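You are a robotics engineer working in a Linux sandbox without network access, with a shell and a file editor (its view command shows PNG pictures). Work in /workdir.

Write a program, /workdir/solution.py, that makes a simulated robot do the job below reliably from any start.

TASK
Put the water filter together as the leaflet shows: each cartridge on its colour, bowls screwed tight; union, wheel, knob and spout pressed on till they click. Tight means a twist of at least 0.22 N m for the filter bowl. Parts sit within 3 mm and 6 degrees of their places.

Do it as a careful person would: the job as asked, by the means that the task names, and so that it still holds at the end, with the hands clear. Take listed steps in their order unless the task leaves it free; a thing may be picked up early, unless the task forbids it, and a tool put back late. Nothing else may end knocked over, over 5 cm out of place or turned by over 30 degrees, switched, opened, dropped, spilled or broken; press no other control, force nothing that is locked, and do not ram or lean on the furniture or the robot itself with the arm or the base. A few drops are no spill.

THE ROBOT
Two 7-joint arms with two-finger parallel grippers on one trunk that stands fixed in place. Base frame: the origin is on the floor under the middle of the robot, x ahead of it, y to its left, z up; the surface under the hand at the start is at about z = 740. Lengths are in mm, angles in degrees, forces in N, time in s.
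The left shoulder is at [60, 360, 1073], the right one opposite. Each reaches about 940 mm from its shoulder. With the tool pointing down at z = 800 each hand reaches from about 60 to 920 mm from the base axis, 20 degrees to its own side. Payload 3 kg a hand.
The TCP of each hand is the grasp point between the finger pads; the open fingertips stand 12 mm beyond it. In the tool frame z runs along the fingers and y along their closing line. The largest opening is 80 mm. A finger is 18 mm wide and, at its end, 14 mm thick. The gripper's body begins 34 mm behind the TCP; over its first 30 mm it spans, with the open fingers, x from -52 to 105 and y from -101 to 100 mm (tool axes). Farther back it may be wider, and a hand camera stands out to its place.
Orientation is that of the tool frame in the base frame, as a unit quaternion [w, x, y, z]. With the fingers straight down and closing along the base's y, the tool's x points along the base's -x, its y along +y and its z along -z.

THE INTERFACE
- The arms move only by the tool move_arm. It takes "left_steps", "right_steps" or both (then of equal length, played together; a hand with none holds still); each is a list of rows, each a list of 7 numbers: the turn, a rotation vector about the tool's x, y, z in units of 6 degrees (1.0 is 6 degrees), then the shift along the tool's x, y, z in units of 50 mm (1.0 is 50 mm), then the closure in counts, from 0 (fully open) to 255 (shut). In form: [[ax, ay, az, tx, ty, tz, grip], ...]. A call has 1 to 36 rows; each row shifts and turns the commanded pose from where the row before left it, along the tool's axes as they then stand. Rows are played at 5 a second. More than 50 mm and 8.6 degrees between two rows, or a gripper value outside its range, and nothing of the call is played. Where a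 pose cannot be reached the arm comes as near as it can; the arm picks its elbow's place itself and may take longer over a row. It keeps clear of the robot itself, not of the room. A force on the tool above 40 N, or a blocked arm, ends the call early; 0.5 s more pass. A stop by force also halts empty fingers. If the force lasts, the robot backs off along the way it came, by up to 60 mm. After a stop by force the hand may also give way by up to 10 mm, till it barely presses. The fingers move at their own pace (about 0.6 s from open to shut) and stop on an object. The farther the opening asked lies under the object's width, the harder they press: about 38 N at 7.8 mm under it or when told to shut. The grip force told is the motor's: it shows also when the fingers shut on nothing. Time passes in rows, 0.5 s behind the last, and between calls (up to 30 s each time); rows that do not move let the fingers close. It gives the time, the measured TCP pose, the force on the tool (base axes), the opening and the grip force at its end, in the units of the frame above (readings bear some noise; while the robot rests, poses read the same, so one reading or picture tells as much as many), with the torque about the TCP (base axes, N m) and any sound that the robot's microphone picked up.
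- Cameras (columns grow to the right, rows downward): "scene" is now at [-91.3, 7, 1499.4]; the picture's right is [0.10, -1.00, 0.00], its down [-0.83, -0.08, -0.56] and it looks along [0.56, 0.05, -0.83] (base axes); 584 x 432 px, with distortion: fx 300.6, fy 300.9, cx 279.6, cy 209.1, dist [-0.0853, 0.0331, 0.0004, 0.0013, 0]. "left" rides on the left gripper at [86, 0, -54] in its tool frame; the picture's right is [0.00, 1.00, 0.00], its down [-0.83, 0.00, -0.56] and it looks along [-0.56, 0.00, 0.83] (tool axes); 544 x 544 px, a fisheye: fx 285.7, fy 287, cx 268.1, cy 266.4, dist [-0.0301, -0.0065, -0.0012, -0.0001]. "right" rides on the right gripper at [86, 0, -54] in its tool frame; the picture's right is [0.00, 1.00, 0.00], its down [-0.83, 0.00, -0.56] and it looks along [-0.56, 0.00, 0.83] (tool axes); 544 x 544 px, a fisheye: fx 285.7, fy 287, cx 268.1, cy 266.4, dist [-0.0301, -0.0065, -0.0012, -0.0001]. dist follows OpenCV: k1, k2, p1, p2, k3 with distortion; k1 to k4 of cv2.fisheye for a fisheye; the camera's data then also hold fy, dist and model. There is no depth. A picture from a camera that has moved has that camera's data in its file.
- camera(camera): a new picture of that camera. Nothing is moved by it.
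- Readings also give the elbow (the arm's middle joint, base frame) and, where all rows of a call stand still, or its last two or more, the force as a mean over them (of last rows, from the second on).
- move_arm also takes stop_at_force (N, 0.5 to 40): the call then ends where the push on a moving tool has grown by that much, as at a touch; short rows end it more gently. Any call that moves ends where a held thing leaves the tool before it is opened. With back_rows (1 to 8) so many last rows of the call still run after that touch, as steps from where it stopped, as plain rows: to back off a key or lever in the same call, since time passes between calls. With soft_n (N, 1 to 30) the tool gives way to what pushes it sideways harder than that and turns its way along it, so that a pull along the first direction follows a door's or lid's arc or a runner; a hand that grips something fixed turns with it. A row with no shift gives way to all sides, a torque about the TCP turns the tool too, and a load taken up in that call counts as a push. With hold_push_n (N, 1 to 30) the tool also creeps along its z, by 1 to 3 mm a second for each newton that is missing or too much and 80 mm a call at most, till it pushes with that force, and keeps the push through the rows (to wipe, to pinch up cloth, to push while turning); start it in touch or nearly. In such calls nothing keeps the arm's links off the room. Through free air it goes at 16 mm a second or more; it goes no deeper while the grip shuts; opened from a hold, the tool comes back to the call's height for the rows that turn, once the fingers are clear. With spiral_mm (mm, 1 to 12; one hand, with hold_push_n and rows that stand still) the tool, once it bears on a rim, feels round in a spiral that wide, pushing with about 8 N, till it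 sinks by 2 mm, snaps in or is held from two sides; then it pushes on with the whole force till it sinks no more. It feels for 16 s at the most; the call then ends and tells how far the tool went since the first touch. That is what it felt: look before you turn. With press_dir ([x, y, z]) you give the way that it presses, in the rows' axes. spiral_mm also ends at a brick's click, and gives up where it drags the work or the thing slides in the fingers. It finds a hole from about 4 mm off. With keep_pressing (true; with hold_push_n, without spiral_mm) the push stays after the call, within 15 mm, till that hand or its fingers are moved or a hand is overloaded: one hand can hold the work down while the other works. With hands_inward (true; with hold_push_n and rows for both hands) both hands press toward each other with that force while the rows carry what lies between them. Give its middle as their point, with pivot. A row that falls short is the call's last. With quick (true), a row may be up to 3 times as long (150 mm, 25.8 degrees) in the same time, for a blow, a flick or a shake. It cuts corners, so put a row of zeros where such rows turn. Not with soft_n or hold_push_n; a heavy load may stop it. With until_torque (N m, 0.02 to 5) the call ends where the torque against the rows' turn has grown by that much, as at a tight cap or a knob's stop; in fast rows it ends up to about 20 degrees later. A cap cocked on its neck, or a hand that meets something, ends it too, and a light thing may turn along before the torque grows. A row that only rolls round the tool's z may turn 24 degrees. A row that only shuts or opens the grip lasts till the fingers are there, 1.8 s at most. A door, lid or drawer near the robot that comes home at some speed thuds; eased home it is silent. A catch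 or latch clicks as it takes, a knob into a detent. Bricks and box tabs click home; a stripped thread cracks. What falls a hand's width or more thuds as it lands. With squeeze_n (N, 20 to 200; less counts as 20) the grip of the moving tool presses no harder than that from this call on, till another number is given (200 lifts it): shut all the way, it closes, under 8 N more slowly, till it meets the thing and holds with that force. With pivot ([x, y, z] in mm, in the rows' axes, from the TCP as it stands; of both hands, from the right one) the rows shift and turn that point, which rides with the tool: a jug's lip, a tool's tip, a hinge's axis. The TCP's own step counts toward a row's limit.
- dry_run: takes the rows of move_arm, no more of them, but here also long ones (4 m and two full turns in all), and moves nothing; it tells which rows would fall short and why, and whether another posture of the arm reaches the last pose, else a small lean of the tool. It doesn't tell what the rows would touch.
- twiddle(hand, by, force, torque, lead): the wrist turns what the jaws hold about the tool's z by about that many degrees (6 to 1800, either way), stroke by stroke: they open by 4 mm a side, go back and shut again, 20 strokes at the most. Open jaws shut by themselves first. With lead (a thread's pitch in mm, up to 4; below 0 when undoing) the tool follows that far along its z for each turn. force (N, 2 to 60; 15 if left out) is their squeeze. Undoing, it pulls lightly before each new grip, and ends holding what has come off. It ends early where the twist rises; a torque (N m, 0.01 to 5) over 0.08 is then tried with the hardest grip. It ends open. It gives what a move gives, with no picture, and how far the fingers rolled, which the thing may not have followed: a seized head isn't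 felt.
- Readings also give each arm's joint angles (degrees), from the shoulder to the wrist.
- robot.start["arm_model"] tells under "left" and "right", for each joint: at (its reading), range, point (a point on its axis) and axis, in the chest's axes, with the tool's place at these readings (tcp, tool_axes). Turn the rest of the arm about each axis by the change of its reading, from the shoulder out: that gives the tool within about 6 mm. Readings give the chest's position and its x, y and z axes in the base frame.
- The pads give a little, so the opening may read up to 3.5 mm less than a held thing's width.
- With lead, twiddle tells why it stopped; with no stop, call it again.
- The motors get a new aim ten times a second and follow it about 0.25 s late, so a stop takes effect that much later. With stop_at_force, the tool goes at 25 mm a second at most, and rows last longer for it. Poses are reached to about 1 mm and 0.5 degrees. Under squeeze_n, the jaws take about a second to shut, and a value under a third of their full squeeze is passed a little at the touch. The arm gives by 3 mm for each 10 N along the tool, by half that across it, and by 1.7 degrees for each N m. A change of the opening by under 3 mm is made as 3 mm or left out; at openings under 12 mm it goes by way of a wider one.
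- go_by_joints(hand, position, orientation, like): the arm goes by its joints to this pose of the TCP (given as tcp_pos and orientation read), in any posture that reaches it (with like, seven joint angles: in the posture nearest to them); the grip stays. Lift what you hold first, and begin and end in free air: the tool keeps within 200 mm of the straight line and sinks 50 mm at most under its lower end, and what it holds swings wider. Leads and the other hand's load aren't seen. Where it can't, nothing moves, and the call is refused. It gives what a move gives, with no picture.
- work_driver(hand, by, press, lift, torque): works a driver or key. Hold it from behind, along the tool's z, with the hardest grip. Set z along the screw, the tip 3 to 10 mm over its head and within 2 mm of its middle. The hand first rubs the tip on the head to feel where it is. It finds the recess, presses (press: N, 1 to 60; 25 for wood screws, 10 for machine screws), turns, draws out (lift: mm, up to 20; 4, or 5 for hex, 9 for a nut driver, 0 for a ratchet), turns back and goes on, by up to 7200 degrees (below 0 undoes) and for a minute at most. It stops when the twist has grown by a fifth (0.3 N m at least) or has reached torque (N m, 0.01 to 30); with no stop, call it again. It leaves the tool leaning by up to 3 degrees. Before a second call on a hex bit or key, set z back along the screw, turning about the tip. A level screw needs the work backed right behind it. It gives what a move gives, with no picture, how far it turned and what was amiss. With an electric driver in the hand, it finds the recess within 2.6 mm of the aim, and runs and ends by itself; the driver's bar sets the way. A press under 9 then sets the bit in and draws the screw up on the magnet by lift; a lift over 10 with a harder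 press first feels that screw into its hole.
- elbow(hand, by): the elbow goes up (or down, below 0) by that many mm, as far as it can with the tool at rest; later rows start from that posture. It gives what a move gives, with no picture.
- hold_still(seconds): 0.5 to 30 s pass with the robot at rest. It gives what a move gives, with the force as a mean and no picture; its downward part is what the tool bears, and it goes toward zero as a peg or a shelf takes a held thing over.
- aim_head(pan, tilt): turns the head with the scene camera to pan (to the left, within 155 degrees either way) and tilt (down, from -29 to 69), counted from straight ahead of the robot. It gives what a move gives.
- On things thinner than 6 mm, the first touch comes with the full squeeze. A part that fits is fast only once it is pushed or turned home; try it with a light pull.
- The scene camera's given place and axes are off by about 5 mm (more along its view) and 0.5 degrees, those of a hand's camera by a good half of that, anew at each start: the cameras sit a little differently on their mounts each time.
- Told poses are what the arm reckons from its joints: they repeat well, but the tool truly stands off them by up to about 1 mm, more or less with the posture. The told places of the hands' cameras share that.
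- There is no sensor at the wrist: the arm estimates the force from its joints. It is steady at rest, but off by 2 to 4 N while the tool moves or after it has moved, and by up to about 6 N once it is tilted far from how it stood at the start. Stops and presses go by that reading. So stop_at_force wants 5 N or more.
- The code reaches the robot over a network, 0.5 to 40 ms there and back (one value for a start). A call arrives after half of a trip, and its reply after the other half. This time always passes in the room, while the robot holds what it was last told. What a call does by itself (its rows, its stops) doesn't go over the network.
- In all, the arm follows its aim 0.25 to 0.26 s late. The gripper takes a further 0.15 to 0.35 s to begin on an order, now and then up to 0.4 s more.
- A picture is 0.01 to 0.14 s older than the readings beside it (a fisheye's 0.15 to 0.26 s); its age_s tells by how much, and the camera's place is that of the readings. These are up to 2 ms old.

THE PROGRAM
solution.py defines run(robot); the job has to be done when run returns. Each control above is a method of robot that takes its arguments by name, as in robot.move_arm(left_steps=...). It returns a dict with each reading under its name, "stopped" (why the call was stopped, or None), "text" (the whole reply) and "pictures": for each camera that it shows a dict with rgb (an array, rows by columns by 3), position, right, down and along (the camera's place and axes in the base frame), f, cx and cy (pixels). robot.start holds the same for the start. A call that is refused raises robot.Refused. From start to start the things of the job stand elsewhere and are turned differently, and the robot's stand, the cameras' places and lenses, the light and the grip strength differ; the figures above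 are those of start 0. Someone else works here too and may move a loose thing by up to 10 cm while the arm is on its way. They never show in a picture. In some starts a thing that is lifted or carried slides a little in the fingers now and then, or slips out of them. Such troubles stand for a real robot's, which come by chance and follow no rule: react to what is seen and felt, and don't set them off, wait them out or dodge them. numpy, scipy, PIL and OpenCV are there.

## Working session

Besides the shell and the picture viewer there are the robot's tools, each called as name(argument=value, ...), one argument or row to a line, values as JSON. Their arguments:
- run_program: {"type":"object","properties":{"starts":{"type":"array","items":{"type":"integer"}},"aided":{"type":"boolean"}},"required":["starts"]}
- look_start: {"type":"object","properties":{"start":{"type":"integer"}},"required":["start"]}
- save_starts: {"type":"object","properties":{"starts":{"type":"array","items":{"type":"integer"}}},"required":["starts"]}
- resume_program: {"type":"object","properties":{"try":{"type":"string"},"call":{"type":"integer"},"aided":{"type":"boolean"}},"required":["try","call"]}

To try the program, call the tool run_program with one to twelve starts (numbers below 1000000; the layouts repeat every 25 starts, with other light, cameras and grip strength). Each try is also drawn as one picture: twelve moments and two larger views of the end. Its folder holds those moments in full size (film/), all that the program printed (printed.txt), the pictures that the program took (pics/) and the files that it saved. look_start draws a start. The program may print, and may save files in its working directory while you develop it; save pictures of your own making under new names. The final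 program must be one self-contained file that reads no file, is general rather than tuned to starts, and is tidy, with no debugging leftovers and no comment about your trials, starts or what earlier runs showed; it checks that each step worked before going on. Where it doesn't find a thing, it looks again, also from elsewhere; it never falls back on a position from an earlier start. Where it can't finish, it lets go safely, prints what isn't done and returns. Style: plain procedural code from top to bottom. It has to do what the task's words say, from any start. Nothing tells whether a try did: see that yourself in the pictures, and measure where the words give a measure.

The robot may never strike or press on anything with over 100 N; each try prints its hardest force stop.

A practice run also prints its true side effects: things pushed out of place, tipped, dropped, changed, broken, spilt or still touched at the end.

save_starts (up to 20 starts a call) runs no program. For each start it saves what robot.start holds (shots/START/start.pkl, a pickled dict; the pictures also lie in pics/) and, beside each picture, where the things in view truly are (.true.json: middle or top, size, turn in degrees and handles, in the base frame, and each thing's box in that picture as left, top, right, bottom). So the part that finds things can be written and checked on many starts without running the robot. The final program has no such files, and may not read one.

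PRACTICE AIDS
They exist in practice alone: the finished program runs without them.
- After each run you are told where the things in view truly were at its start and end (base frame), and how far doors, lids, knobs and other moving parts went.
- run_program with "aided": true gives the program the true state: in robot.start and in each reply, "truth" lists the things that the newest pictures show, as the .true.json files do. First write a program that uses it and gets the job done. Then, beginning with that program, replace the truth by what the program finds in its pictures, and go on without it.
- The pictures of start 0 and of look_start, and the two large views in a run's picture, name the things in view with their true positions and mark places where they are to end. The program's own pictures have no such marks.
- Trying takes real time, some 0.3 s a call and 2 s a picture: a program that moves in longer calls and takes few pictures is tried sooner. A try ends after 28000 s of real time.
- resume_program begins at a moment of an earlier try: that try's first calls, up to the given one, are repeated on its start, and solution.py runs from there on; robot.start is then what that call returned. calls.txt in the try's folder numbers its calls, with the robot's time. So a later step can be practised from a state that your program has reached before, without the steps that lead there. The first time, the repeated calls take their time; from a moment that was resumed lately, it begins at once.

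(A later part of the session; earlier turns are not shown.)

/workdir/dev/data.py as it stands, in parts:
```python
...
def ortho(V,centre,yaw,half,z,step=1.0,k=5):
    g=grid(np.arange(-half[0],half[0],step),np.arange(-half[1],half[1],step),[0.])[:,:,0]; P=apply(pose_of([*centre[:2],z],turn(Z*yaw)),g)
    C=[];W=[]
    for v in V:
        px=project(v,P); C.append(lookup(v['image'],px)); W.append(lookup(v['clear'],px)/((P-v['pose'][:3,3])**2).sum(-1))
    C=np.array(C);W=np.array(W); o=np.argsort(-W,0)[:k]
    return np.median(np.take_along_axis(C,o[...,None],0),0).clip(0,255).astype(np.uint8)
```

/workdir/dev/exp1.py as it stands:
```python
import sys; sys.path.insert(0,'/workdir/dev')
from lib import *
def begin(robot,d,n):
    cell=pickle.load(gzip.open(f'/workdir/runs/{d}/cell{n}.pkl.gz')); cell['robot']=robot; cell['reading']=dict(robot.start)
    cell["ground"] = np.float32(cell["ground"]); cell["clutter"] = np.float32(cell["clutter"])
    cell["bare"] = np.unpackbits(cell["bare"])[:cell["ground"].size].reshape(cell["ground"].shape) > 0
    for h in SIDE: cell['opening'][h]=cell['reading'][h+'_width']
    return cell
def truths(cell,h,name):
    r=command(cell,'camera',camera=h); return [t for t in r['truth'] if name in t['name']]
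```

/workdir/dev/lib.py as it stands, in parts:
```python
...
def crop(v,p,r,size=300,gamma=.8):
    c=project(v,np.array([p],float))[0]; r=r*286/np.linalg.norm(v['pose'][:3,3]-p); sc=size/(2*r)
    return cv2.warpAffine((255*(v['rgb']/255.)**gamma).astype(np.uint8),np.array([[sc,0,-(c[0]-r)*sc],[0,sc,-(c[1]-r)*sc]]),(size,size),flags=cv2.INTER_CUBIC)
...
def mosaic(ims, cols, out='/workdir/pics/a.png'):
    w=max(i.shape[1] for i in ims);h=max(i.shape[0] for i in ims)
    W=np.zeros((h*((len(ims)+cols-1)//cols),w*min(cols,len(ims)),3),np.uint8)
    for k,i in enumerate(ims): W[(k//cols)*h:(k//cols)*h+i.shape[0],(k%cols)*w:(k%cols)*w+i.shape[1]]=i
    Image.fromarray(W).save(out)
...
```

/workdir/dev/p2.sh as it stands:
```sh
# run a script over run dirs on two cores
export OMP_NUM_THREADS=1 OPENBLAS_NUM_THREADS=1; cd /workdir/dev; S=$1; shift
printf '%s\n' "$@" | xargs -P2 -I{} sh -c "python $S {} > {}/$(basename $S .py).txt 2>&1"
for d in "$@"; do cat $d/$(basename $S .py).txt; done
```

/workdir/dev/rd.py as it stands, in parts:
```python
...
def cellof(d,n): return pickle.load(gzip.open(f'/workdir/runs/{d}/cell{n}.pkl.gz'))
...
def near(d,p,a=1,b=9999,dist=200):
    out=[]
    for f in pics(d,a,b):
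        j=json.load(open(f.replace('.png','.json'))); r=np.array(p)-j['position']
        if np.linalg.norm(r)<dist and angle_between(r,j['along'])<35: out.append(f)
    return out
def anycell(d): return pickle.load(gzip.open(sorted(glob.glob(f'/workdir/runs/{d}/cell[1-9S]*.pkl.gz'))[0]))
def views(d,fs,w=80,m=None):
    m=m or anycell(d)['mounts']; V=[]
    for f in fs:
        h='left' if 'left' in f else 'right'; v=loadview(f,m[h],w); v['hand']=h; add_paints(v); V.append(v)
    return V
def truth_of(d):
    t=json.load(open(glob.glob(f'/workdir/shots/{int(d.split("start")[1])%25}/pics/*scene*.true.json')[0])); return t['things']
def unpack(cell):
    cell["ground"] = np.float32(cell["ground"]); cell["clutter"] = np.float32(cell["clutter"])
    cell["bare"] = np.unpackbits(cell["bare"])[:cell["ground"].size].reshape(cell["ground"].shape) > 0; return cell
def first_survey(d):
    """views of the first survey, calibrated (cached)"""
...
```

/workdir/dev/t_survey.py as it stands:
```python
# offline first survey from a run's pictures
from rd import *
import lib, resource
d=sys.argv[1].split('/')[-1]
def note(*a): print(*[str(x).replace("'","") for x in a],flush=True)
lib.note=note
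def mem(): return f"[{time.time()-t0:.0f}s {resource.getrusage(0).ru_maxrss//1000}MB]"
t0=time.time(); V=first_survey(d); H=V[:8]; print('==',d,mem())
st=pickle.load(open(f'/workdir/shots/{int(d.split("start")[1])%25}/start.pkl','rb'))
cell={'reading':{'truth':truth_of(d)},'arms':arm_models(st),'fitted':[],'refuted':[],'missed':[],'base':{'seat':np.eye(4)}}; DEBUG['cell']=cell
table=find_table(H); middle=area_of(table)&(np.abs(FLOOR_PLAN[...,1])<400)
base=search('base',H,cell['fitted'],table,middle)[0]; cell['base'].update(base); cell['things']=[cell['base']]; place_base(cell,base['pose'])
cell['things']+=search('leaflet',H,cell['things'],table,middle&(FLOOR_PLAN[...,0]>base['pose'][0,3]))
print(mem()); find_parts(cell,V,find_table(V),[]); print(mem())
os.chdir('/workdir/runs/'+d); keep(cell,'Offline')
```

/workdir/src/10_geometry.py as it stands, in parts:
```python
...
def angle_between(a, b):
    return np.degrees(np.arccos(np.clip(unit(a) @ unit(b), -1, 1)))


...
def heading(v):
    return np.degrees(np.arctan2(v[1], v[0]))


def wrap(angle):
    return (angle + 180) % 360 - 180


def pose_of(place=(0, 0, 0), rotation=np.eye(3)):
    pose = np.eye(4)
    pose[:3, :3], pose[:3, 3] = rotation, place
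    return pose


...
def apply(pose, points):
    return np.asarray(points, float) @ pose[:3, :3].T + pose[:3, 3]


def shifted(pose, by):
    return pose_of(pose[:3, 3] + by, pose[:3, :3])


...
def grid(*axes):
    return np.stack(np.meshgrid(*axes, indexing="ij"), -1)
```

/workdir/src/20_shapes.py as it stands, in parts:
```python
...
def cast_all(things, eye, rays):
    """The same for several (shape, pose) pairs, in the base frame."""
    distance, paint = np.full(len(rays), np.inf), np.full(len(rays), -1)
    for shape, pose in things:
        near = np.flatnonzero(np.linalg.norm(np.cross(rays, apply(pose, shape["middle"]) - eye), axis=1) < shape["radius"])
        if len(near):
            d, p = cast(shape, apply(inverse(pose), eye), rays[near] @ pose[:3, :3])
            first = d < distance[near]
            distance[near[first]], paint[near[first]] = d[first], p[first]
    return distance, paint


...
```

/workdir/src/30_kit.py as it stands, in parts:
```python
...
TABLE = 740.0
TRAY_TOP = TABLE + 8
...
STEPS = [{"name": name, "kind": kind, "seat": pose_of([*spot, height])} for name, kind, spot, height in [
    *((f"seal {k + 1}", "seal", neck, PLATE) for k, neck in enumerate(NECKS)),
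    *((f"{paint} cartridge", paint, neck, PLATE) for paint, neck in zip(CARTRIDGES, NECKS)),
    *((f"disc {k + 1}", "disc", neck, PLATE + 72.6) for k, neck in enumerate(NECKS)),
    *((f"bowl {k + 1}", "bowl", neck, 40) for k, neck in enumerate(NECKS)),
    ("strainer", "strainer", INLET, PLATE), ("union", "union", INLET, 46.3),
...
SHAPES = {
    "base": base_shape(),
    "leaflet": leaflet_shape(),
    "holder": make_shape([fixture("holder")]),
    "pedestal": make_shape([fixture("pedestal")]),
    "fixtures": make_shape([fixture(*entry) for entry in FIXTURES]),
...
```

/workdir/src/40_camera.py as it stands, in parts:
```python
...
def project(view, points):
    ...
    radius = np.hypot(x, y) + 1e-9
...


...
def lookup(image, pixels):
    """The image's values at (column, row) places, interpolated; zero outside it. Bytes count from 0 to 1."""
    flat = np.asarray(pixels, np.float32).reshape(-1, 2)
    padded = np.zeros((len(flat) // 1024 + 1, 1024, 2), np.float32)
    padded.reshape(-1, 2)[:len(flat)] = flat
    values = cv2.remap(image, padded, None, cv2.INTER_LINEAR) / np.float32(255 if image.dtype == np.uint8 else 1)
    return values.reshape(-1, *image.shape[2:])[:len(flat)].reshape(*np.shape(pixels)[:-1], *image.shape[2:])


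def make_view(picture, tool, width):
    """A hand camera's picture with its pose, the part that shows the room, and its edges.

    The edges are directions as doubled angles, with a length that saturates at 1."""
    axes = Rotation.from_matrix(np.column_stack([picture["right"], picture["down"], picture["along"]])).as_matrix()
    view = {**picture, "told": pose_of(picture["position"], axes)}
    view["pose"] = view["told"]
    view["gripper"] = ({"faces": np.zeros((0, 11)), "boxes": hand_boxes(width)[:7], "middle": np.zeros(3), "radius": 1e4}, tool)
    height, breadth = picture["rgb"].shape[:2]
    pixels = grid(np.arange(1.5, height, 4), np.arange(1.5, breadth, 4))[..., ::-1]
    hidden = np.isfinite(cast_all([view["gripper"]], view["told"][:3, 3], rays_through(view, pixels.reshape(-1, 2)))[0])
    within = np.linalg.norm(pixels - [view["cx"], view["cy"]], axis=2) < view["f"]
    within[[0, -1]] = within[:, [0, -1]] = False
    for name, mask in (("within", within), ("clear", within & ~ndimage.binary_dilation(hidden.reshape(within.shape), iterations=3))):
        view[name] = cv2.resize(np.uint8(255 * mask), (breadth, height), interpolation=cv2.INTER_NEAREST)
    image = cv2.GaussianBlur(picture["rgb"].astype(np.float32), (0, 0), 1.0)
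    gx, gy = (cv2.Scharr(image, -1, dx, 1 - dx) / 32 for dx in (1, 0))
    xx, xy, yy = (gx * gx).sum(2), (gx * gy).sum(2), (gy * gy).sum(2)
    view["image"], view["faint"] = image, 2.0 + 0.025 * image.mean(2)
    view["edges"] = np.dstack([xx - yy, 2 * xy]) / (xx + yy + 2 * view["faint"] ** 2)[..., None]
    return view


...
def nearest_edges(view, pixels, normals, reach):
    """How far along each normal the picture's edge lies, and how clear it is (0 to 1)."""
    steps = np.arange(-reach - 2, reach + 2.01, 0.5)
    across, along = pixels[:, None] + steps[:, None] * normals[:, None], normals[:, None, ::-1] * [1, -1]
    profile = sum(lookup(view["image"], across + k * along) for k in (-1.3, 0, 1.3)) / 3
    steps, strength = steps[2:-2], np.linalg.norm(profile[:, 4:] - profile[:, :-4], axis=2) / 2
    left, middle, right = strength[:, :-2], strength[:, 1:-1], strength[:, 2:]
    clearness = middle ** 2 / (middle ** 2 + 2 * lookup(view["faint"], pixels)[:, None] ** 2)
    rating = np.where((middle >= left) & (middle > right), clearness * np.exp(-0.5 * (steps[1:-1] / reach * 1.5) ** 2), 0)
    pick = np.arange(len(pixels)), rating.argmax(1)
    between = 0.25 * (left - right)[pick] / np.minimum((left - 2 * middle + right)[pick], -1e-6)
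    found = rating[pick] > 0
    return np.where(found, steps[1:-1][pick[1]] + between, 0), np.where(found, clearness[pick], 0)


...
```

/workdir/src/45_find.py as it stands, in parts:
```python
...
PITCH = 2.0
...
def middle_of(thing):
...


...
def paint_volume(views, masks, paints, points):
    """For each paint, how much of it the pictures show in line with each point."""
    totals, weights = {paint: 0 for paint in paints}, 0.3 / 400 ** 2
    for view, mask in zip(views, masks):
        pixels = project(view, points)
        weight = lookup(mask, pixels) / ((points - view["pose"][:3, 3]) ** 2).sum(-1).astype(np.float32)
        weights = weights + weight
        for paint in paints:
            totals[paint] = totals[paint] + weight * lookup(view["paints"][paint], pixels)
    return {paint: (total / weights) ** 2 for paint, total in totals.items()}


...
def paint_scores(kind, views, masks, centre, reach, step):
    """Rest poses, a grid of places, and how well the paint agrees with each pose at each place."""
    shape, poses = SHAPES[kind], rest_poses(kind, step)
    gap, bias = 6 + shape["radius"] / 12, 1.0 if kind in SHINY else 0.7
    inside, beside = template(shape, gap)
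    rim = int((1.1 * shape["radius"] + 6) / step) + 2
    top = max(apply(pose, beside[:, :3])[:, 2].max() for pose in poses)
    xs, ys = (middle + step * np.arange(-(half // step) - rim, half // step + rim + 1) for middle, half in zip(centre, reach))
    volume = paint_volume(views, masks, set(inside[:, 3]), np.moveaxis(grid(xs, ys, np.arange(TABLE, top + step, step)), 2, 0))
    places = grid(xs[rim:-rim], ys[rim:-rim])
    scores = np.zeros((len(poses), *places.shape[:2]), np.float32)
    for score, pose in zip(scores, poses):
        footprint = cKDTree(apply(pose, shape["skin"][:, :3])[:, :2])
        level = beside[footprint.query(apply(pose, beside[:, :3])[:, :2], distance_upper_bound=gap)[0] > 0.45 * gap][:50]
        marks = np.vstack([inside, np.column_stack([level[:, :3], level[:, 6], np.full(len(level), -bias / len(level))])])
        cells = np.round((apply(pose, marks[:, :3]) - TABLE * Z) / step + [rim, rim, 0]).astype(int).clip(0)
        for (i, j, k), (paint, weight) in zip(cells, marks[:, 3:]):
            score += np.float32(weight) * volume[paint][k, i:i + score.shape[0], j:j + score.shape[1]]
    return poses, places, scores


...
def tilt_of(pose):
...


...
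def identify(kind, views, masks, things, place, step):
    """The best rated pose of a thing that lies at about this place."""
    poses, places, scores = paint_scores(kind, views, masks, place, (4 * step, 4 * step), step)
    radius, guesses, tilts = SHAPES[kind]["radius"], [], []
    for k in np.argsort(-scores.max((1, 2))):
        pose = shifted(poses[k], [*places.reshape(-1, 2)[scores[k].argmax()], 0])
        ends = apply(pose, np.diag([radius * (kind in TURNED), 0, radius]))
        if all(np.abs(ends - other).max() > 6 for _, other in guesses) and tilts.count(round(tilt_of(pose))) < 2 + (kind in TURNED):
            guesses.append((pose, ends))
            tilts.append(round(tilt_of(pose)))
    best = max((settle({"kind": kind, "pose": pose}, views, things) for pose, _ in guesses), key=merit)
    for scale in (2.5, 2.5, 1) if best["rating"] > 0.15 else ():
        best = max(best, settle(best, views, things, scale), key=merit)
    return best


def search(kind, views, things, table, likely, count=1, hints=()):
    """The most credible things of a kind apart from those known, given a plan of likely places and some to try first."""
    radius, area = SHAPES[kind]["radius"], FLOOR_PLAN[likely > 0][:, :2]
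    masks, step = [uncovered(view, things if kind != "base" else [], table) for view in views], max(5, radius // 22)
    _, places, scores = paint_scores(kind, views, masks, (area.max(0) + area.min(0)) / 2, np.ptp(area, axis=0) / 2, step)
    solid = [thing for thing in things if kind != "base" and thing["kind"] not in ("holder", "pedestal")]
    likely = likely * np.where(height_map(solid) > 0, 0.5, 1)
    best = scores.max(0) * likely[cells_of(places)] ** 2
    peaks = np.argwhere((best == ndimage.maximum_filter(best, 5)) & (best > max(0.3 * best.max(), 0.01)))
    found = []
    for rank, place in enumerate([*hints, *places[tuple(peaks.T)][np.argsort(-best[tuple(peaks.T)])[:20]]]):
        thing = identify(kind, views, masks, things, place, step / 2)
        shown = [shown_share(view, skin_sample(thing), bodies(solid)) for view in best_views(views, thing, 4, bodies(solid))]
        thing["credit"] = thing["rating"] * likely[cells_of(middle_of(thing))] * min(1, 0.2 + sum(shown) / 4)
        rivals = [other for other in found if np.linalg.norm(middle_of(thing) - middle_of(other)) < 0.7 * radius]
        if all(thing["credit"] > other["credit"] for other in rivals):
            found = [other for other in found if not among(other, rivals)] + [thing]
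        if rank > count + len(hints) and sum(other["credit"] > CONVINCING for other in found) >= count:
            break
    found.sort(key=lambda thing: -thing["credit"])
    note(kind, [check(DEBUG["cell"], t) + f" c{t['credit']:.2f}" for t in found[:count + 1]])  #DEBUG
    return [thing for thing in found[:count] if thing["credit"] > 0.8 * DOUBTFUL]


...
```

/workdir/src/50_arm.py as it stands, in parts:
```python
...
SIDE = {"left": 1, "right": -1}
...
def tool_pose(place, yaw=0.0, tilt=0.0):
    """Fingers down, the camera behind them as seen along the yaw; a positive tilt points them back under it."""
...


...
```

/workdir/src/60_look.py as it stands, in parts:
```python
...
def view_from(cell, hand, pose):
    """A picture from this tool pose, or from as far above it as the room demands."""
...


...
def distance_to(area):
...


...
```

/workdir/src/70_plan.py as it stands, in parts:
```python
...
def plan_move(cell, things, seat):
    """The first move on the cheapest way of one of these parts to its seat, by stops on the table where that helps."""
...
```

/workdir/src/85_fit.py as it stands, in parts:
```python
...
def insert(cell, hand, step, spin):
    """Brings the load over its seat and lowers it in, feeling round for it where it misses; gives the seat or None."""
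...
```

View /workdir/pics/a.png

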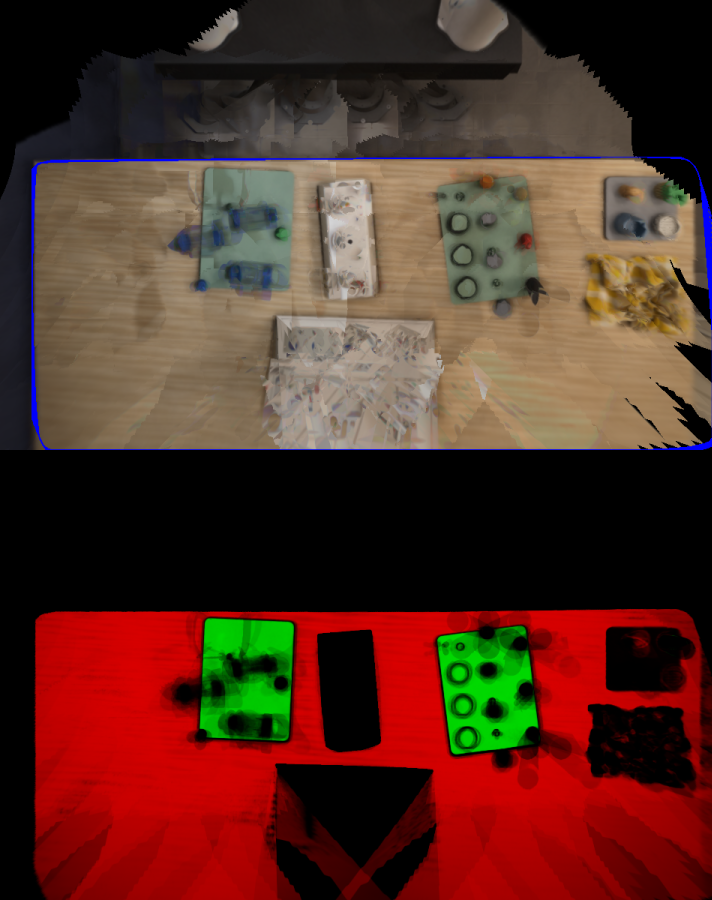

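```bash
cd /workdir; cat > dev/ed.py <<'E'
def sub(f, a, b, n=1):
    f='/workdir/src/'+[x for x in __import__('os').listdir('/workdir/src') if x.startswith(f)][0]
    s=open(f).read(); assert s.count(a)>=1, (f,a); open(f,'w').write(s.replace(a,b) if n==0 else s.replace(a,b,n))
E
cd dev; python - <<'E'
from ed import sub
sub('45','''    patches, _ = ndimage.label(ndimage.binary_opening(mat > 0.3, iterations=2))
''','''    painted = ndimage.binary_opening(mat > 0.3, iterations=2)
    patches = ndimage.label(distance_to(painted) < 40)[0] * painted
''')
sub('60','''def distance_to(area):
    return ndimage.distance_transform_edt(~area) * PITCH


''','')
sub('45','''def add_paints(view):''','''def distance_to(area):
    return cv2.distanceTransform(np.uint8(~area), cv2.DIST_L2, cv2.DIST_MASK_PRECISE) * PITCH


def add_paints(view):''')
sub('70','''room = ndimage.distance_transform_edt(cell["bare"] & (relief[0] <= TABLE)) * PITCH''','''room = distance_to(~cell["bare"] | (relief[0] > TABLE))''')
E
cat > prof.py <<'E'
import cProfile,pstats,sys,runpy
sys.argv=sys.argv[1:]
p=cProfile.Profile(); p.enable()
try: runpy.run_path(sys.argv[0],run_name='__main__')
finally:
    p.disable(); st=pstats.Stats(p)
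    R=[(v[3],v[2],v[0],k[2],k[0].split('/')[-1]) for k,v in st.stats.items()]
    print('CUM',[f'{n}:{c:.0f}/{k}' for c,t,k,n,f in sorted(R,reverse=True) if f[:2].isdigit()][:26])
    print('OWN',[f'{n[-28:]}:{t:.1f}' for c,t,k,n,f in sorted(R,key=lambda r:-r[1])[:16]])
E
export OMP_NUM_THREADS=1 OPENBLAS_NUM_THREADS=1; python prof.py t_survey.py 033_start36 | cut -c1-900 | sed "s/'//g"
```

```text
== 033_start36 [4s 485MB]
base [r0.54 d1.9 t0/0 y0 c0.54, r0.08 d123.6 t0/0 y174 c0.08]
leaflet [r0.79 [923, 43, 874] t60 c0.54]
[14s 585MB]
bowl [r0.55 d1.3 t90/90 c0.55, r0.53 d1.5 t91/90 c0.53, r0.50 d1.4 t102/103 c0.50, r0.14 d76.9 t88/103 c0.14]
orange [r0.64 d1.4 t0/0 c0.64]
union [r0.66 d1.1 t1/0 y-0 c0.66]
cream [r0.55 d1.1 t0/0 c0.55]
black [r0.67 d2.1 t0/0 c0.67]
seal [r0.53 d1.6 t1/0 c0.53, r0.52 d0.9 t1/0 c0.52, r0.51 d1.1 t1/0 c0.51, r0.09 d52.4 t1/0 c0.09]
wheel [r0.55 d1.2 t0/0 c0.55]
knob [r0.66 [756, -363, 760] t2 c0.66]
disc [r0.52 d1.8 t1/0 c0.52, r0.44 d2.0 t1/4 c0.44, r0.42 d1.2 t1/0 c0.42]
spout [r0.43 [519, -288, 813] t1 c0.43, r0.08 [548, 326, 749] t91 c0.08]
strainer [r0.52 d1.6 t3/0 c0.52, r0.13 d566.9 t88/0 c0.07]
[100s 804MB]
CUM [search:92/13, find_parts:86/1, paint_scores:58/51, identify:57/38, paint_volume:45/55, settle:32/242, fit_pose:28/246, project:27/34780, <genexpr>:22/205, cast_all:22/16502, seen_edges:22/4940, refine_pose:22/246, apply:12/294569, cast:10/29413, lookup:10/39358, search_pose:7/246, add_paints:3/26, shown_share:3/9168, best_views:3/284, ground_paints:2/1, nearest_edges:2/3915, paint_match:2/242, lens_radius:2/34806, <genexpr>:2/4936, outline:2/4940, pixel_motion:1/4903]
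OWN ["e of numpy.ufunc objects>:16.7", paint_scores:13.2, project:12.1, apply:11.8, cast:5.7, <remap>:5.6, paint_volume:4.2, cross:2.7, normalize_axis_tuple:2.3, lens_radius:1.9, lookup:1.6, moveaxis:1.5, stack:1.5, cast_all:1.4, add_paints:1.3, ilt-in method numpy.asarray>:1.3]
```

```bash
cd /workdir/dev; python - <<'E'
from ed import sub
sub('20','''    for shape, pose in things:
        near = np.flatnonzero(np.linalg.norm(np.cross(rays, apply(pose, shape["middle"]) - eye), axis=1) < shape["radius"])
        if len(near):
''','''    for shape, pose in things:
        middle = pose[:3, :3] @ shape["middle"] + pose[:3, 3] - eye
        near = np.flatnonzero((rays @ middle) ** 2 > middle @ middle - shape["radius"] ** 2)
        if len(near):
''')
sub('40','''    """The image's values at (column, row) places, interpolated; zero outside it. Bytes count from 0 to 1."""''',
'''    """The image's values at (column, row) places, interpolated; zero outside it. Bytes count to 1, shorts in hundredths."""''')
sub('40','np.float32(255 if image.dtype == np.uint8 else 1)','np.float32({"uint8": 255, "int16": 100}.get(image.dtype.name, 1))')
sub('40','''    view["image"], view["faint"] = image, 2.0 + 0.025 * image.mean(2)
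    view["edges"] = np.dstack([xx - yy, 2 * xy]) / (xx + yy + 2 * view["faint"] ** 2)[..., None]
''','''    view["image"] = np.int16(100 * image)
    view["edges"] = np.int16(100 * np.dstack([xx - yy, 2 * xy]) / (xx + yy + faint_edge(image))[..., None])
''')
sub('40','''def make_view(picture''','''def faint_edge(colours):
    """The squared slope of an edge that only half stands out from the grain."""
    return 2 * (2.0 + 0.025 * colours.mean(-1)) ** 2


def make_view(picture''')
sub('40','''2 * lookup(view["faint"], pixels)[:, None] ** 2)''','''faint_edge(lookup(view["image"], pixels))[:, None])''')
sub('45','''    """For each paint, how much of it the pictures show in line with each point."""
    totals, weights = {paint: 0 for paint in paints}, 0.3 / 400 ** 2
    for view, mask in zip(views, masks):
        pixels = project(view, points)
        weight = lookup(mask, pixels) / ((points - view["pose"][:3, 3]) ** 2).sum(-1).astype(np.float32)
        weights = weights + weight
        for paint in paints:
            totals[paint] = totals[paint] + weight * lookup(view["paints"][paint], pixels)
    return {paint: (total / weights) ** 2 for paint, total in totals.items()}
''','''    """For each paint, how much of it the pictures show in line with each point of a grid."""
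    rows = points.reshape(-1, *points.shape[-2:])
    size, sparse = rows.shape[1::-1], cv2.resize(rows, (rows.shape[1] // 4, len(rows)))
    totals, weights = dict.fromkeys(paints, 0), 255 * 0.3 / 400 ** 2
    for view, mask in zip(views, masks):
        pixels = cv2.resize(np.float32(project(view, sparse)), size)
        nearness = cv2.resize(np.float32(np.linalg.norm(sparse - view["pose"][:3, 3], axis=2) ** -2), size)
        weight = nearness * cv2.remap(mask, pixels, None, cv2.INTER_NEAREST)
        weights += weight
        for paint in paints:
            totals[paint] += weight * cv2.remap(view["paints"][paint], pixels, None, cv2.INTER_LINEAR)
    return {paint: ((total / weights / 255) ** 2).reshape(points.shape[:-1]) for paint, total in totals.items()}
''')
sub('45','''"""Rest poses, a grid of places, and how well the paint agrees with each pose at each place."""''',
'''"""A grid of places, how well the paint agrees with a thing at each, and its rest poses at their best places, best first."""''')
sub('45','''    scores = np.zeros((len(poses), *places.shape[:2]), np.float32)
    for score, pose in zip(scores, poses):
        footprint''','''    best, ranked = np.zeros(places.shape[:2], np.float32), []
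    for pose in poses:
        score, footprint''')
sub('45','''        score, footprint = cKDTree(''','''        score, footprint = np.zeros_like(best), cKDTree(''')
sub('45','''    return poses, places, scores
''','''        best = np.maximum(best, score)
        ranked.append((score.max(), shifted(pose, [*places.reshape(-1, 2)[score.argmax()], 0])))
    return places, best, [pose for _, pose in sorted(ranked, key=lambda entry: -entry[0])]
''')
sub('45','''    poses, places, scores = paint_scores(kind, views, masks, place, (4 * step, 4 * step), step)
    radius, guesses, tilts = SHAPES[kind]["radius"], [], []
    for k in np.argsort(-scores.max((1, 2))):
        pose = shifted(poses[k], [*places.reshape(-1, 2)[scores[k].argmax()], 0])
''','''    radius, guesses, tilts = SHAPES[kind]["radius"], [], []
    for pose in paint_scores(kind, views, masks, place, (4 * step, 4 * step), step)[2]:
''')
sub('45','''    _, places, scores = paint_scores(''','''    places, scores, _ = paint_scores(''')
sub('45','''best = scores.max(0) * likely''','''best = scores * likely''')
sub('45','''rim = int((1.1 * shape["radius"] + 6) / step) + 2''','''rim = int((1.1 * shape["radius"] + 6) / step) + 3''')
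E
export OMP_NUM_THREADS=1 OPENBLAS_NUM_THREADS=1; python prof.py t_survey.py 033_start36 | cut -c1-700 | sed "s/'//g"
```

```text
== 033_start36 [5s 376MB]
base [r0.54 d1.9 t0/0 y0 c0.54, r0.08 d124.1 t0/0 y173 c0.08]
leaflet [r0.79 [923, 43, 874] t60 c0.53]
[13s 435MB]
bowl [r0.55 d1.3 t90/90 c0.55, r0.53 d1.2 t90/90 c0.53, r0.50 d1.4 t102/103 c0.50, r0.10 d70.7 t90/90 c0.10]
orange [r0.64 d1.4 t0/0 c0.64]
union [r0.65 d1.1 t1/0 y-0 c0.65]
cream [r0.54 d1.1 t0/0 c0.54]
black [r0.68 d2.1 t0/0 c0.68]
seal [r0.53 d1.1 t2/0 c0.53, r0.52 d1.6 t1/0 c0.52, r0.52 d0.9 t1/0 c0.52]
wheel [r0.56 d1.1 t0/0 c0.56]
knob [r0.65 [756, -363, 760] t1 c0.65]
disc [r0.52 d1.6 t1/0 c0.52, r0.44 d2.0 t2/4 c0.44, r0.42 d1.5 t2/0 c0.42]
spout [r0.43 [518, -288, 813] t1 c0.43, r0.21 [585, 690, 749] t91 c0.15]
strainer [r0.52 d1.7 t3/0 c0.52, r0.38 d473.1 t94/0 c0.20]
[66s 581MB]
CUM [search:60/13, find_parts:53/1, identify:43/39, paint_scores:31/52, settle:26/266, fit_pose:24/270, refine_pose:18/270, <genexpr>:17/215, seen_edges:16/5420, paint_volume:15/56, cast_all:14/17953, cast:11/31471, project:8/37662, search_pose:6/270, lookup:4/39827, add_paints:3/26, nearest_edges:3/4319, apply:3/130487, <genexpr>:3/5416, outline:2/5420, best_views:2/309, shown_share:2/9968, <genexpr>:1/17276, pixel_motion:1/5403, paint_match:1/266, make_view:1/26]
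OWN [paint_scores:14.1, "e of numpy.ufunc objects>:10.1", cast:6.0, <remap>:5.8, project:3.4, apply:2.8, cast_all:2.1, paint_volume:2.0, <resize>:1.5, add_paints:1.2, norm:0.9, nearest_edges:0.8, lookup:0.7, stack:0.7, lens_radius:0.7, outline:0.6]
```

```bash
cd /workdir/dev; cat > t_plan.py <<'E'
from rd import *
d=sys.argv[1].split('/')[-1]
f='Offline' if os.path.exists(f'/workdir/runs/{d}/cellOffline.pkl.gz') else 'S1'
cell=unpack(cellof(d,f)); cell.setdefault('missed',[])
def show(m,kind):
    if not np.isfinite(m['cost']): return 'NONE'
    t=m['from']@m['grip']; return f"{m['hand'][0]}{m['cost']:.0f} L{angle_between(m['grip'][:3,2],-Z):.0f}"+('' if m['seats'] else f" t{tilt_of(m['to']):.0f}")
t0=time.time(); res=[]
for step in STEPS:
    out=[]; kind=step['kind']; seat=cell['base']['pose']@step['seat']
    for k in range(4):
        c=[t for t in cell['things'] if t['kind']==kind and 'seat' not in t]
        if not c: out.append('MISSING'); t={'kind':kind}; cell['things'].append(t); break
        m=plan_move(cell,c,seat); out.append(show(m,kind))
        t=m.get('thing',c[0]); t['pose']=m.get('to',t['pose'])
        if not np.isfinite(m['cost']) or m['seats']: break
    t['pose']=seat; t['seat']=step['seat']
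    if len(out)>1 or m['cost']>9 or 'MISSING' in out: res.append(step['name']+': '+', '.join(out))
print(d,round(time.time()-t0),' | '.join(res))
E
sh p2.sh t_survey.py ../runs/033_start35 ../runs/033_start37 | cut -c1-110 | grep -v -E '^(orange|cream|black|seal|\[)'; sh p2.sh t_plan.py ../runs/033_start*
```

```text
== 033_start35 [7s 379MB]
base [r0.54 d1.1 t0/0 y-0 c0.54]
leaflet [r0.79 [843, 74, 873] t60 c0.57]
bowl [r0.54 d1.0 t90/90 c0.54, r0.52 d1.6 t90/91 c0.52, r0.51 d1.7 t90/90 c0.51, r0.32 d68.7 t90/90 c0.32]
union [r0.50 d3.9 t44/47 y26 c0.50]
wheel [r0.60 d1.9 t1/0 c0.60]
knob [r0.58 [396, -400, 759] t2 c0.58]
disc [r0.38 d0.4 t2/0 c0.38, r0.37 d0.9 t2/0 c0.37, r0.34 d0.5 t2/0 c0.34]
spout [r0.39 [452, -335, 813] t1 c0.39, r0.24 [492, 641, 756] t90 c0.17]
strainer [r0.42 d1.2 t4/0 c0.42, r0.30 d622.5 t97/0 c0.15]
== 033_start37 [7s 373MB]
base [r0.50 d0.7 t0/0 y0 c0.50]
leaflet [r0.57 [714, -50, 872] t60 c0.49]
bowl [r0.50 d0.7 t84/84 c0.50, r0.49 d0.4 t100/101 c0.49, r0.49 d0.7 t90/90 c0.49, r0.11 d59.7 t91/101 c0.11]
union [r0.69 d1.0 t2/0 y-0 c0.69]
wheel [r0.45 d2.6 t7/0 c0.45]
knob [r0.57 [282, -327, 759] t2 c0.57]
disc [r0.58 d1.0 t35/36 c0.58, r0.46 d1.1 t35/37 c0.46, r0.45 d0.8 t1/3 c0.45]
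spout [r0.40 [346, -394, 813] t1 c0.40, r0.19 [317, 160, 805] t4 c0.19]
strainer [r0.46 d1.6 t2/0 c0.46, r0.31 d511.9 t1/0 c0.13]
033_start27 16 bowl 1: r17 L60 t0, r2 L0 | bowl 2: r18 L60 t0, l2 L0 | bowl 3: r21 L90 t90, r14 L50 t0, r2 L0 | union: l10 L10
033_start29 12 bowl 1: r13 L50 t0, l2 L0 | bowl 2: r14 L50 t0, r2 L0 | bowl 3: r16 L60 t0, r2 L0 | knob: r10 L35
033_start30 13 black cartridge: l16 L60 t0, l2 L0 | bowl 1: r14 L60 t0, l2 L0 | bowl 2: r14 L50 t0, r2 L0 | bowl 3: l15 L60 t0, r2 L0 | strainer: l12 L45
033_start31 23 bowl 1: r15 L60 t0, r2 L0 | bowl 2: r13 L40 t0, l2 L0 | bowl 3: l17 L50 t0, r2 L0 | strainer: r30 L90 t90, l12 L45 | union: l15 L20 t0, r5 L20
033_start32 20 bowl 1: NONE | bowl 2: r24 L90 t90, r14 L50 t0, r2 L0 | bowl 3: NONE
033_start33 37 cream cartridge: l19 L90 t90, l12 L45 | bowl 1: r23 L90 t90, r13 L50 t0, r2 L0 | bowl 2: r20 L90 t90, r13 L50 t0, r2 L0 | bowl 3: r26 L90 t90, l14 L50 t0, l2 L0 | strainer: NONE | union: l12 L20
033_start34 17 bowl 1: r15 L50 t0, l2 L0 | bowl 2: r25 L90 t90, r14 L50 t0, l2 L0 | bowl 3: r14 L60 t0, l2 L0 | strainer: NONE
033_start35 23 bowl 1: NONE | bowl 2: r13 L50 t0, l2 L0 | bowl 3: NONE | union: r16 L20 t0, r5 L20
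033_start36 10 bowl 1: r15 L50 t0, r2 L0 | bowl 2: r15 L50 t0, r2 L0 | bowl 3: l18 L60 t0, l2 L0
033_start37 23 cream cartridge: l15 L60 t0, r2 L0 | black cartridge: l14 L60 t0, r2 L0 | disc 3: NONE | bowl 1: r14 L50 t0, r2 L0 | bowl 2: r14 L50 t0, r2 L0 | bowl 3: r13 L40 t0, r2 L0 | union: r10 L10
```

```bash
cd /workdir/dev; cat > t_x.py <<'E'
from rd import *
from data import ortho
ims=[]
for d,c in (('033_start32',(440,-400)),('033_start35',(590,-300)),('033_start33',(600,370)),('033_start34',(556,295)),('033_start37',(300,130)),('033_start31',(330,380))):
    V=first_survey(d); im=ortho(V,c,0,(150,150),TRAY_TOP+10,.75,k=3)[::-1,::-1].copy(); cv2.putText(im,d,(3,12),0,.45,(255,255,0)); ims.append(im)
mosaic(ims,3)
E
python t_x.py
```

```text
(no output)
```

View /workdir/pics/a.png

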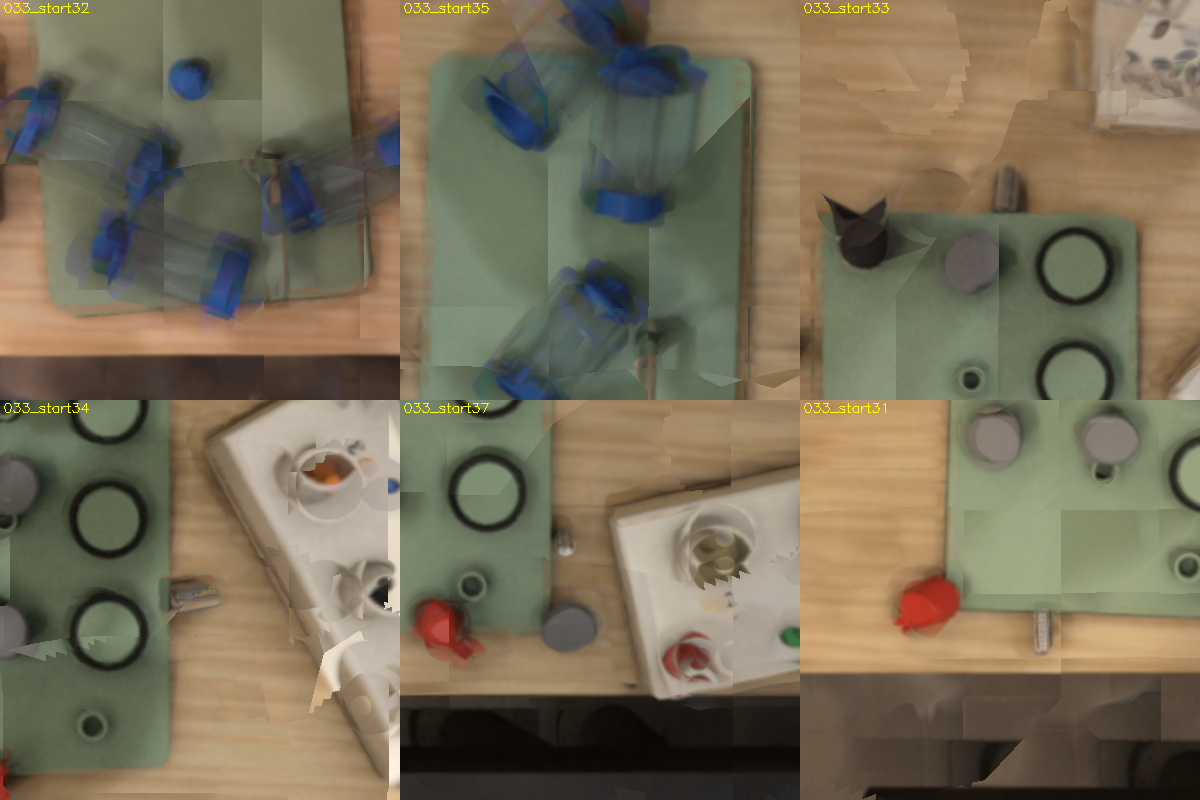

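```bash
cd /workdir/dev; paste <(sed -n 502,520p ../runs/028_start1/calls.txt) <(sed -n 502,520p ../runs/032_start1/calls.txt | cut -d' ' -f2) | tr '\n' ';'; echo; cat > t_x.py <<'E'
from rd import *
ims=[]
for d in ('033_start30','033_start31','033_start33','033_start34'):
    cell=unpack(cellof(d,'Offline' if d[-2:]=='30' else 'S1')); T=truth_of(d); out=[]
    for t in cell['things']:
        if t['kind'] in('bowl','strainer'):
            x=min(T,key=lambda x:np.linalg.norm(middle_of(t)-x['centre'])); out.append((t['kind'][0],round(wrap(heading(t['pose'][:3,2])-x['yaw']))))
    t=[t for t in cell['things'] if t['kind']=='strainer'][0]; print(d,out,middle_of(t).round(1),tilt_of(t['pose']).round())
    fs=sorted(near(d,middle_of(t),1,120,330),key=lambda f:np.linalg.norm(middle_of(t)-json.load(open(f.replace('.png','.json')))['position']))[:5]
    for v in views(d,fs):
        im=crop(v,middle_of(t),26,220,.7); p=(project(v,apply(t['pose'],[[0,0,38]]))[0]-project(v,middle_of(t)[None])[0])*220/(52*286/np.linalg.norm(v['pose'][:3,3]-middle_of(t)))+110
        cv2.circle(im,tuple(int(x) for x in p),4,(255,0,0),-1); ims.append(im)
    ims+= [ims[0]*0]*(5-len(fs))
mosaic(ims,5)
E
python t_x.py
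```

```text
502 1220.8 s camera	1220.8;503 1231.4 s move_arm	1231.4;504 1231.5 s camera	1241.1;505 1235.6 s move_arm	1245.3;506 1237.5 s move_arm	1246.8;507 1238.8 s move_arm	1248.1;508 1245.7 s move_arm	1255.1;509 1245.7 s camera	1255.1;510 1247.2 s move_arm	1256.6;511 1249.0 s move_arm	1258.7;512 1250.4 s move_arm	1260.2;513 1251.7 s move_arm	1261.5;514 1257.6 s move_arm	1267.4;515 1257.6 s camera	1267.4;516 1259.2 s elbow	1269.3;517 1263.3 s move_arm	1273.4;518 1263.4 s camera	1273.4;519 1269.1 s move_arm	1279.2;520 1269.1 s camera	1279.2;
033_start30 [('b', -90), ('b', -89), ('b', -47), ('s', -89)] [588.2 193.4 747.9] 92.0Traceback (most recent call last):
  File "/workdir/dev/t_x.py", line 10, in <module>
    for v in views(d,fs):
             ~~~~~^^^^^^
  File "/workdir/dev/rd.py", line 14, in views
    m=m or anycell(d)['mounts']; V=[]
           ~~~~~~~^^^
  File "/workdir/dev/rd.py", line 12, in anycell
    def anycell(d): return pickle.load(gzip.open(sorted(glob.glob(f'/workdir/runs/{d}/cell[1-9S]*.pkl.gz'))[0]))
                                                 ~~~~~~~~~~~~~~~~~~~~~~~~~~~~~~~~~~~~~~~~~~~~~~~~~~~~~~~~~~^^^
IndexError: list index out of range
```

View /workdir/pics/a.png

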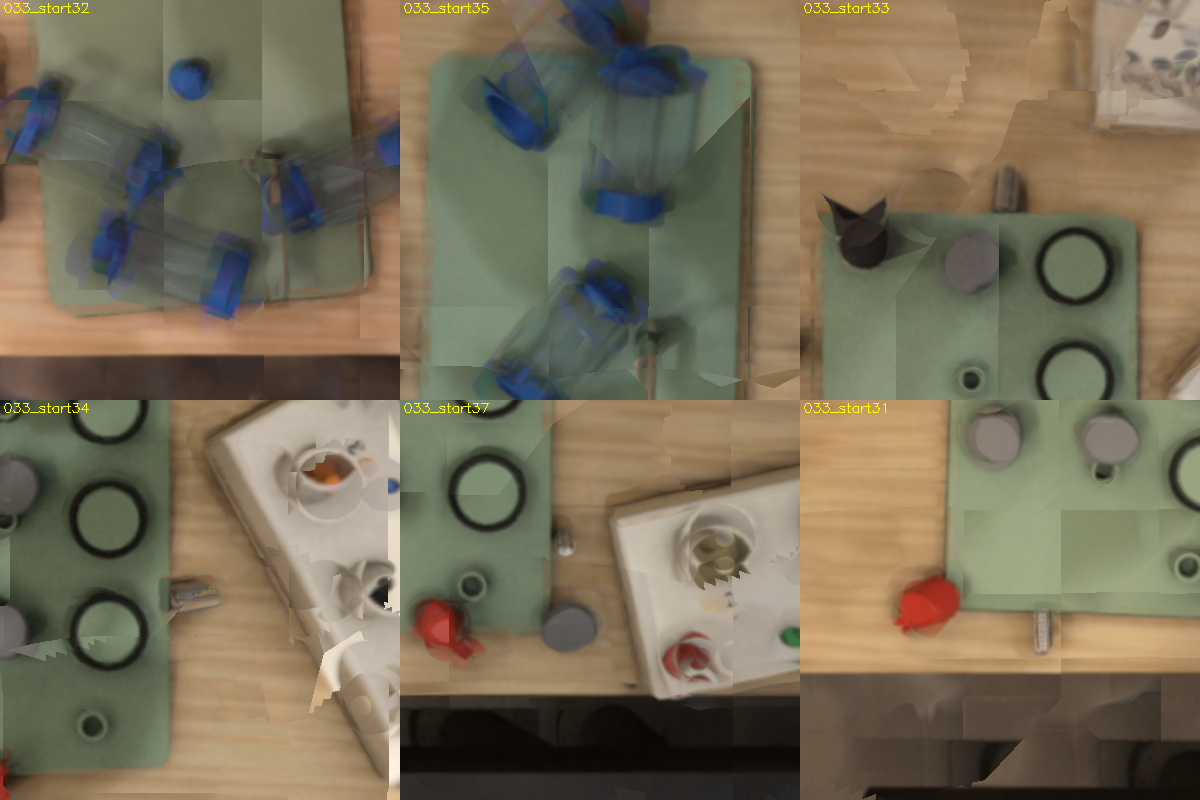

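```bash
cd /workdir/dev; python - <<'E'
s=open('rd.py').read()
s=s.replace("    m=m or anycell(d)['mounts']; V=[]","    f=f'/workdir/runs/{d}/mounts.pkl'; m=m or (pickle.load(open(f,'rb')) if os.path.exists(f) else anycell(d)['mounts']); V=[]")
open('rd.py','w').write(s)
E
python t_x.py
```

```text
033_start30 [('b', -90), ('b', -89), ('b', -47), ('s', -89)] [588.2 193.4 747.9] 92.0
033_start31 [('b', -90), ('b', 90), ('b', -90), ('s', 90)] [305.7 347.1 748.6] 89.0
033_start33 [('b', -90), ('b', 90), ('b', 90), ('s', -92)] [612.4 364.7 747.4] 95.0
033_start34 [('b', -90), ('b', -91), ('b', 44), ('s', -90)] [557.7 294.8 747.6] 92.0
```

View /workdir/pics/a.png

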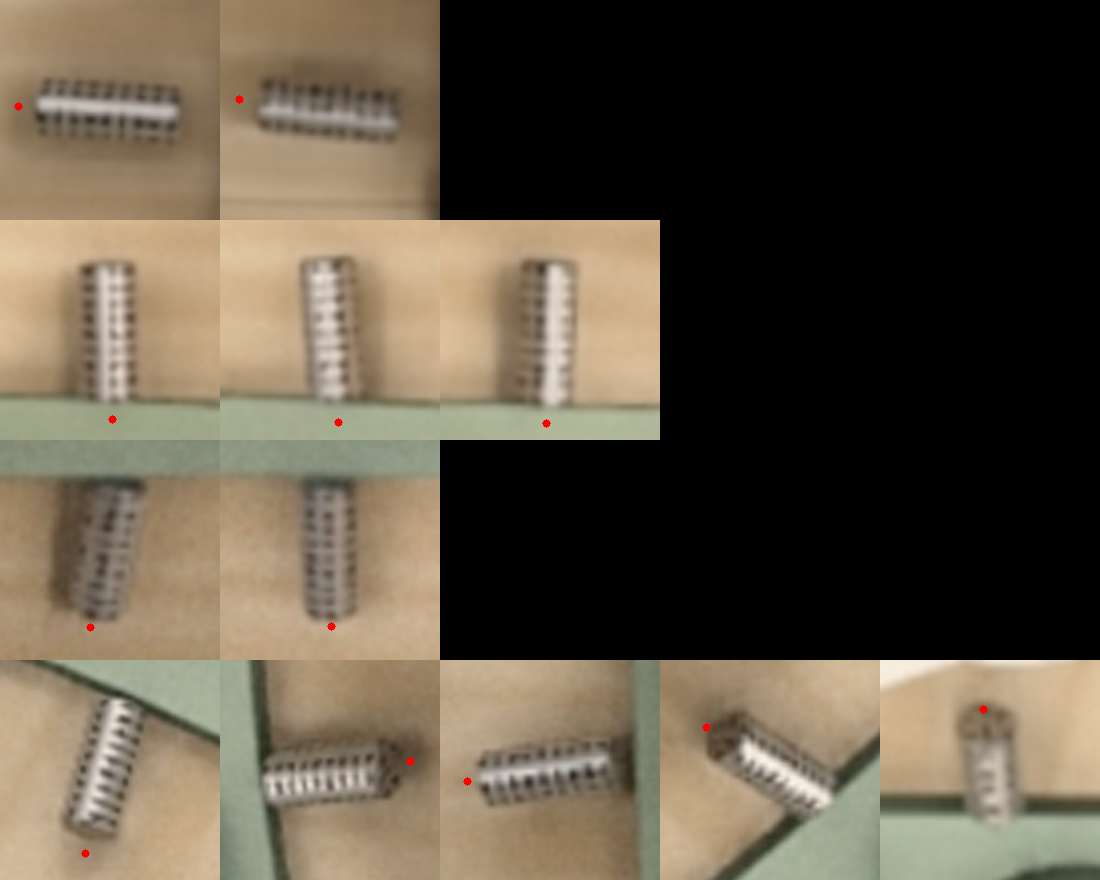

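```bash
cd /workdir; cat > solution.py <<'E'
import sys; sys.path.insert(0,'/workdir/dev')
from exp1 import *
def run(robot):
    cell=begin(robot,'033_start30','Offline'); h='left'
    cell.update(opening={'left':80,'right':80},held=dict.fromkeys(SIDE),clicks=0,mounts=pickle.load(open('/workdir/runs/033_start30/mounts.pkl','rb')))
    t=[t for t in cell['things'] if t['kind']=='strainer'][0]; m=middle_of(t); ims=[]
    for yaw in (90,-90):
        for tilt,back in ((0,50),(-15,50),(20,50)):
            v=view_from(cell,h,tool_pose(m,yaw,tilt)@pose_of([0,0,-back])); ims.append(crop(v,m,24,300,.7)); note(yaw,tilt,v['pose'][:3,3]-m)
    mosaic(ims,3)
E
sed -i "s/    for h in SIDE: cell\['opening'\]\[h\]=cell\['reading'\]\[h+'_width'\]/    cell['opening']={h:cell['reading'][h+'_width'] for h in SIDE}/" dev/exp1.py
```

```text
(no output)
```

resume_program(
  try="033_start30",
  call=82,
  aided=true,
)

```text
start 30: the program ran to its end; ended at 198 s after 15 calls; force stops 0; side effects: none; picture: runs/034_start30/film.png
truly, at the start (base frame, mm): filter base middle [698.0, 4.0, 770.0], turned -144.0 degrees; bowl seal middle [604.0, 270.0, 758.0], turned -97.0 degrees; sediment cartridge middle [542.0, 443.0, 790.0], turned -66.0 degrees; centring disc middle [826.0, 358.0, 759.0], turned -90.0 degrees; bowl seal middle [689.0, 260.0, 758.0], turned -97.0 degrees; carbon cartridge middle [797.0, 505.0, 758.0], turned -9.0 degrees; centring disc middle [717.0, 393.0, 759.0], turned 64.0 degrees; bowl seal middle [773.0, 250.0, 758.0], turned -97.0 degrees; mineral cartridge middle [529.0, 375.0, 790.0], turned 18.0 degrees; centring disc middle [706.0, 463.0, 751.0], turned -177.0 degrees; inlet strainer middle [588.0, 192.0, 747.0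], turned -6.0 degrees; filter bowl middle [806.0, -220.0, 776.0], turned -82.0 degrees; filter bowl middle [570.0, -249.0, 777.0], turned -168.0 degrees; filter bowl middle [635.0, -421.0, 775.0], turned -50.0 degrees; hose union middle [529.0, 239.0, 764.0], turned -83.0 degrees; month wheel middle [677.0, -359.0, 756.0], turned 172.0 degrees
truly, at the end (base frame, mm): filter base middle [698.0, 4.0, 770.0], turned -144.0 degrees; bowl seal middle [604.0, 270.0, 758.0], turned -97.0 degrees; sediment cartridge middle [542.0, 443.0, 790.0], turned -66.0 degrees; centring disc middle [826.0, 358.0, 759.0], turned -90.0 degrees; bowl seal middle [689.0, 260.0, 758.0], turned -97.0 degrees; carbon cartridge middle [797.0, 505.0, 758.0], turned -9.0 degrees; centring disc middle [717.0, 393.0, 759.0], turned 64.0 degrees; bowl seal middle [773.0, 250.0, 758.0], turned -97.0 degrees; mineral cartridge middle [529.0, 375.0, 790.0], turned 18.0 degrees; centring disc middle [706.0, 463.0, 751.0], turned -177.0 degrees; inlet strainer middle [588.0, 192.0, 747.0], turned -6.0 degrees; filter bowl middle [806.0, -220.0, 776.0], turned -82.0 degrees; filter bowl middle [570.0, -249.0, 777.0], turned -168.0 degrees; filter bowl middle [635.0, -421.0, 775.0], turned -50.0 degrees; hose union middle [529.0, 239.0, 764.0], turned -83.0 degrees; month wheel middle [677.0, -359.0, 756.0], turned 172.0 degrees
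```

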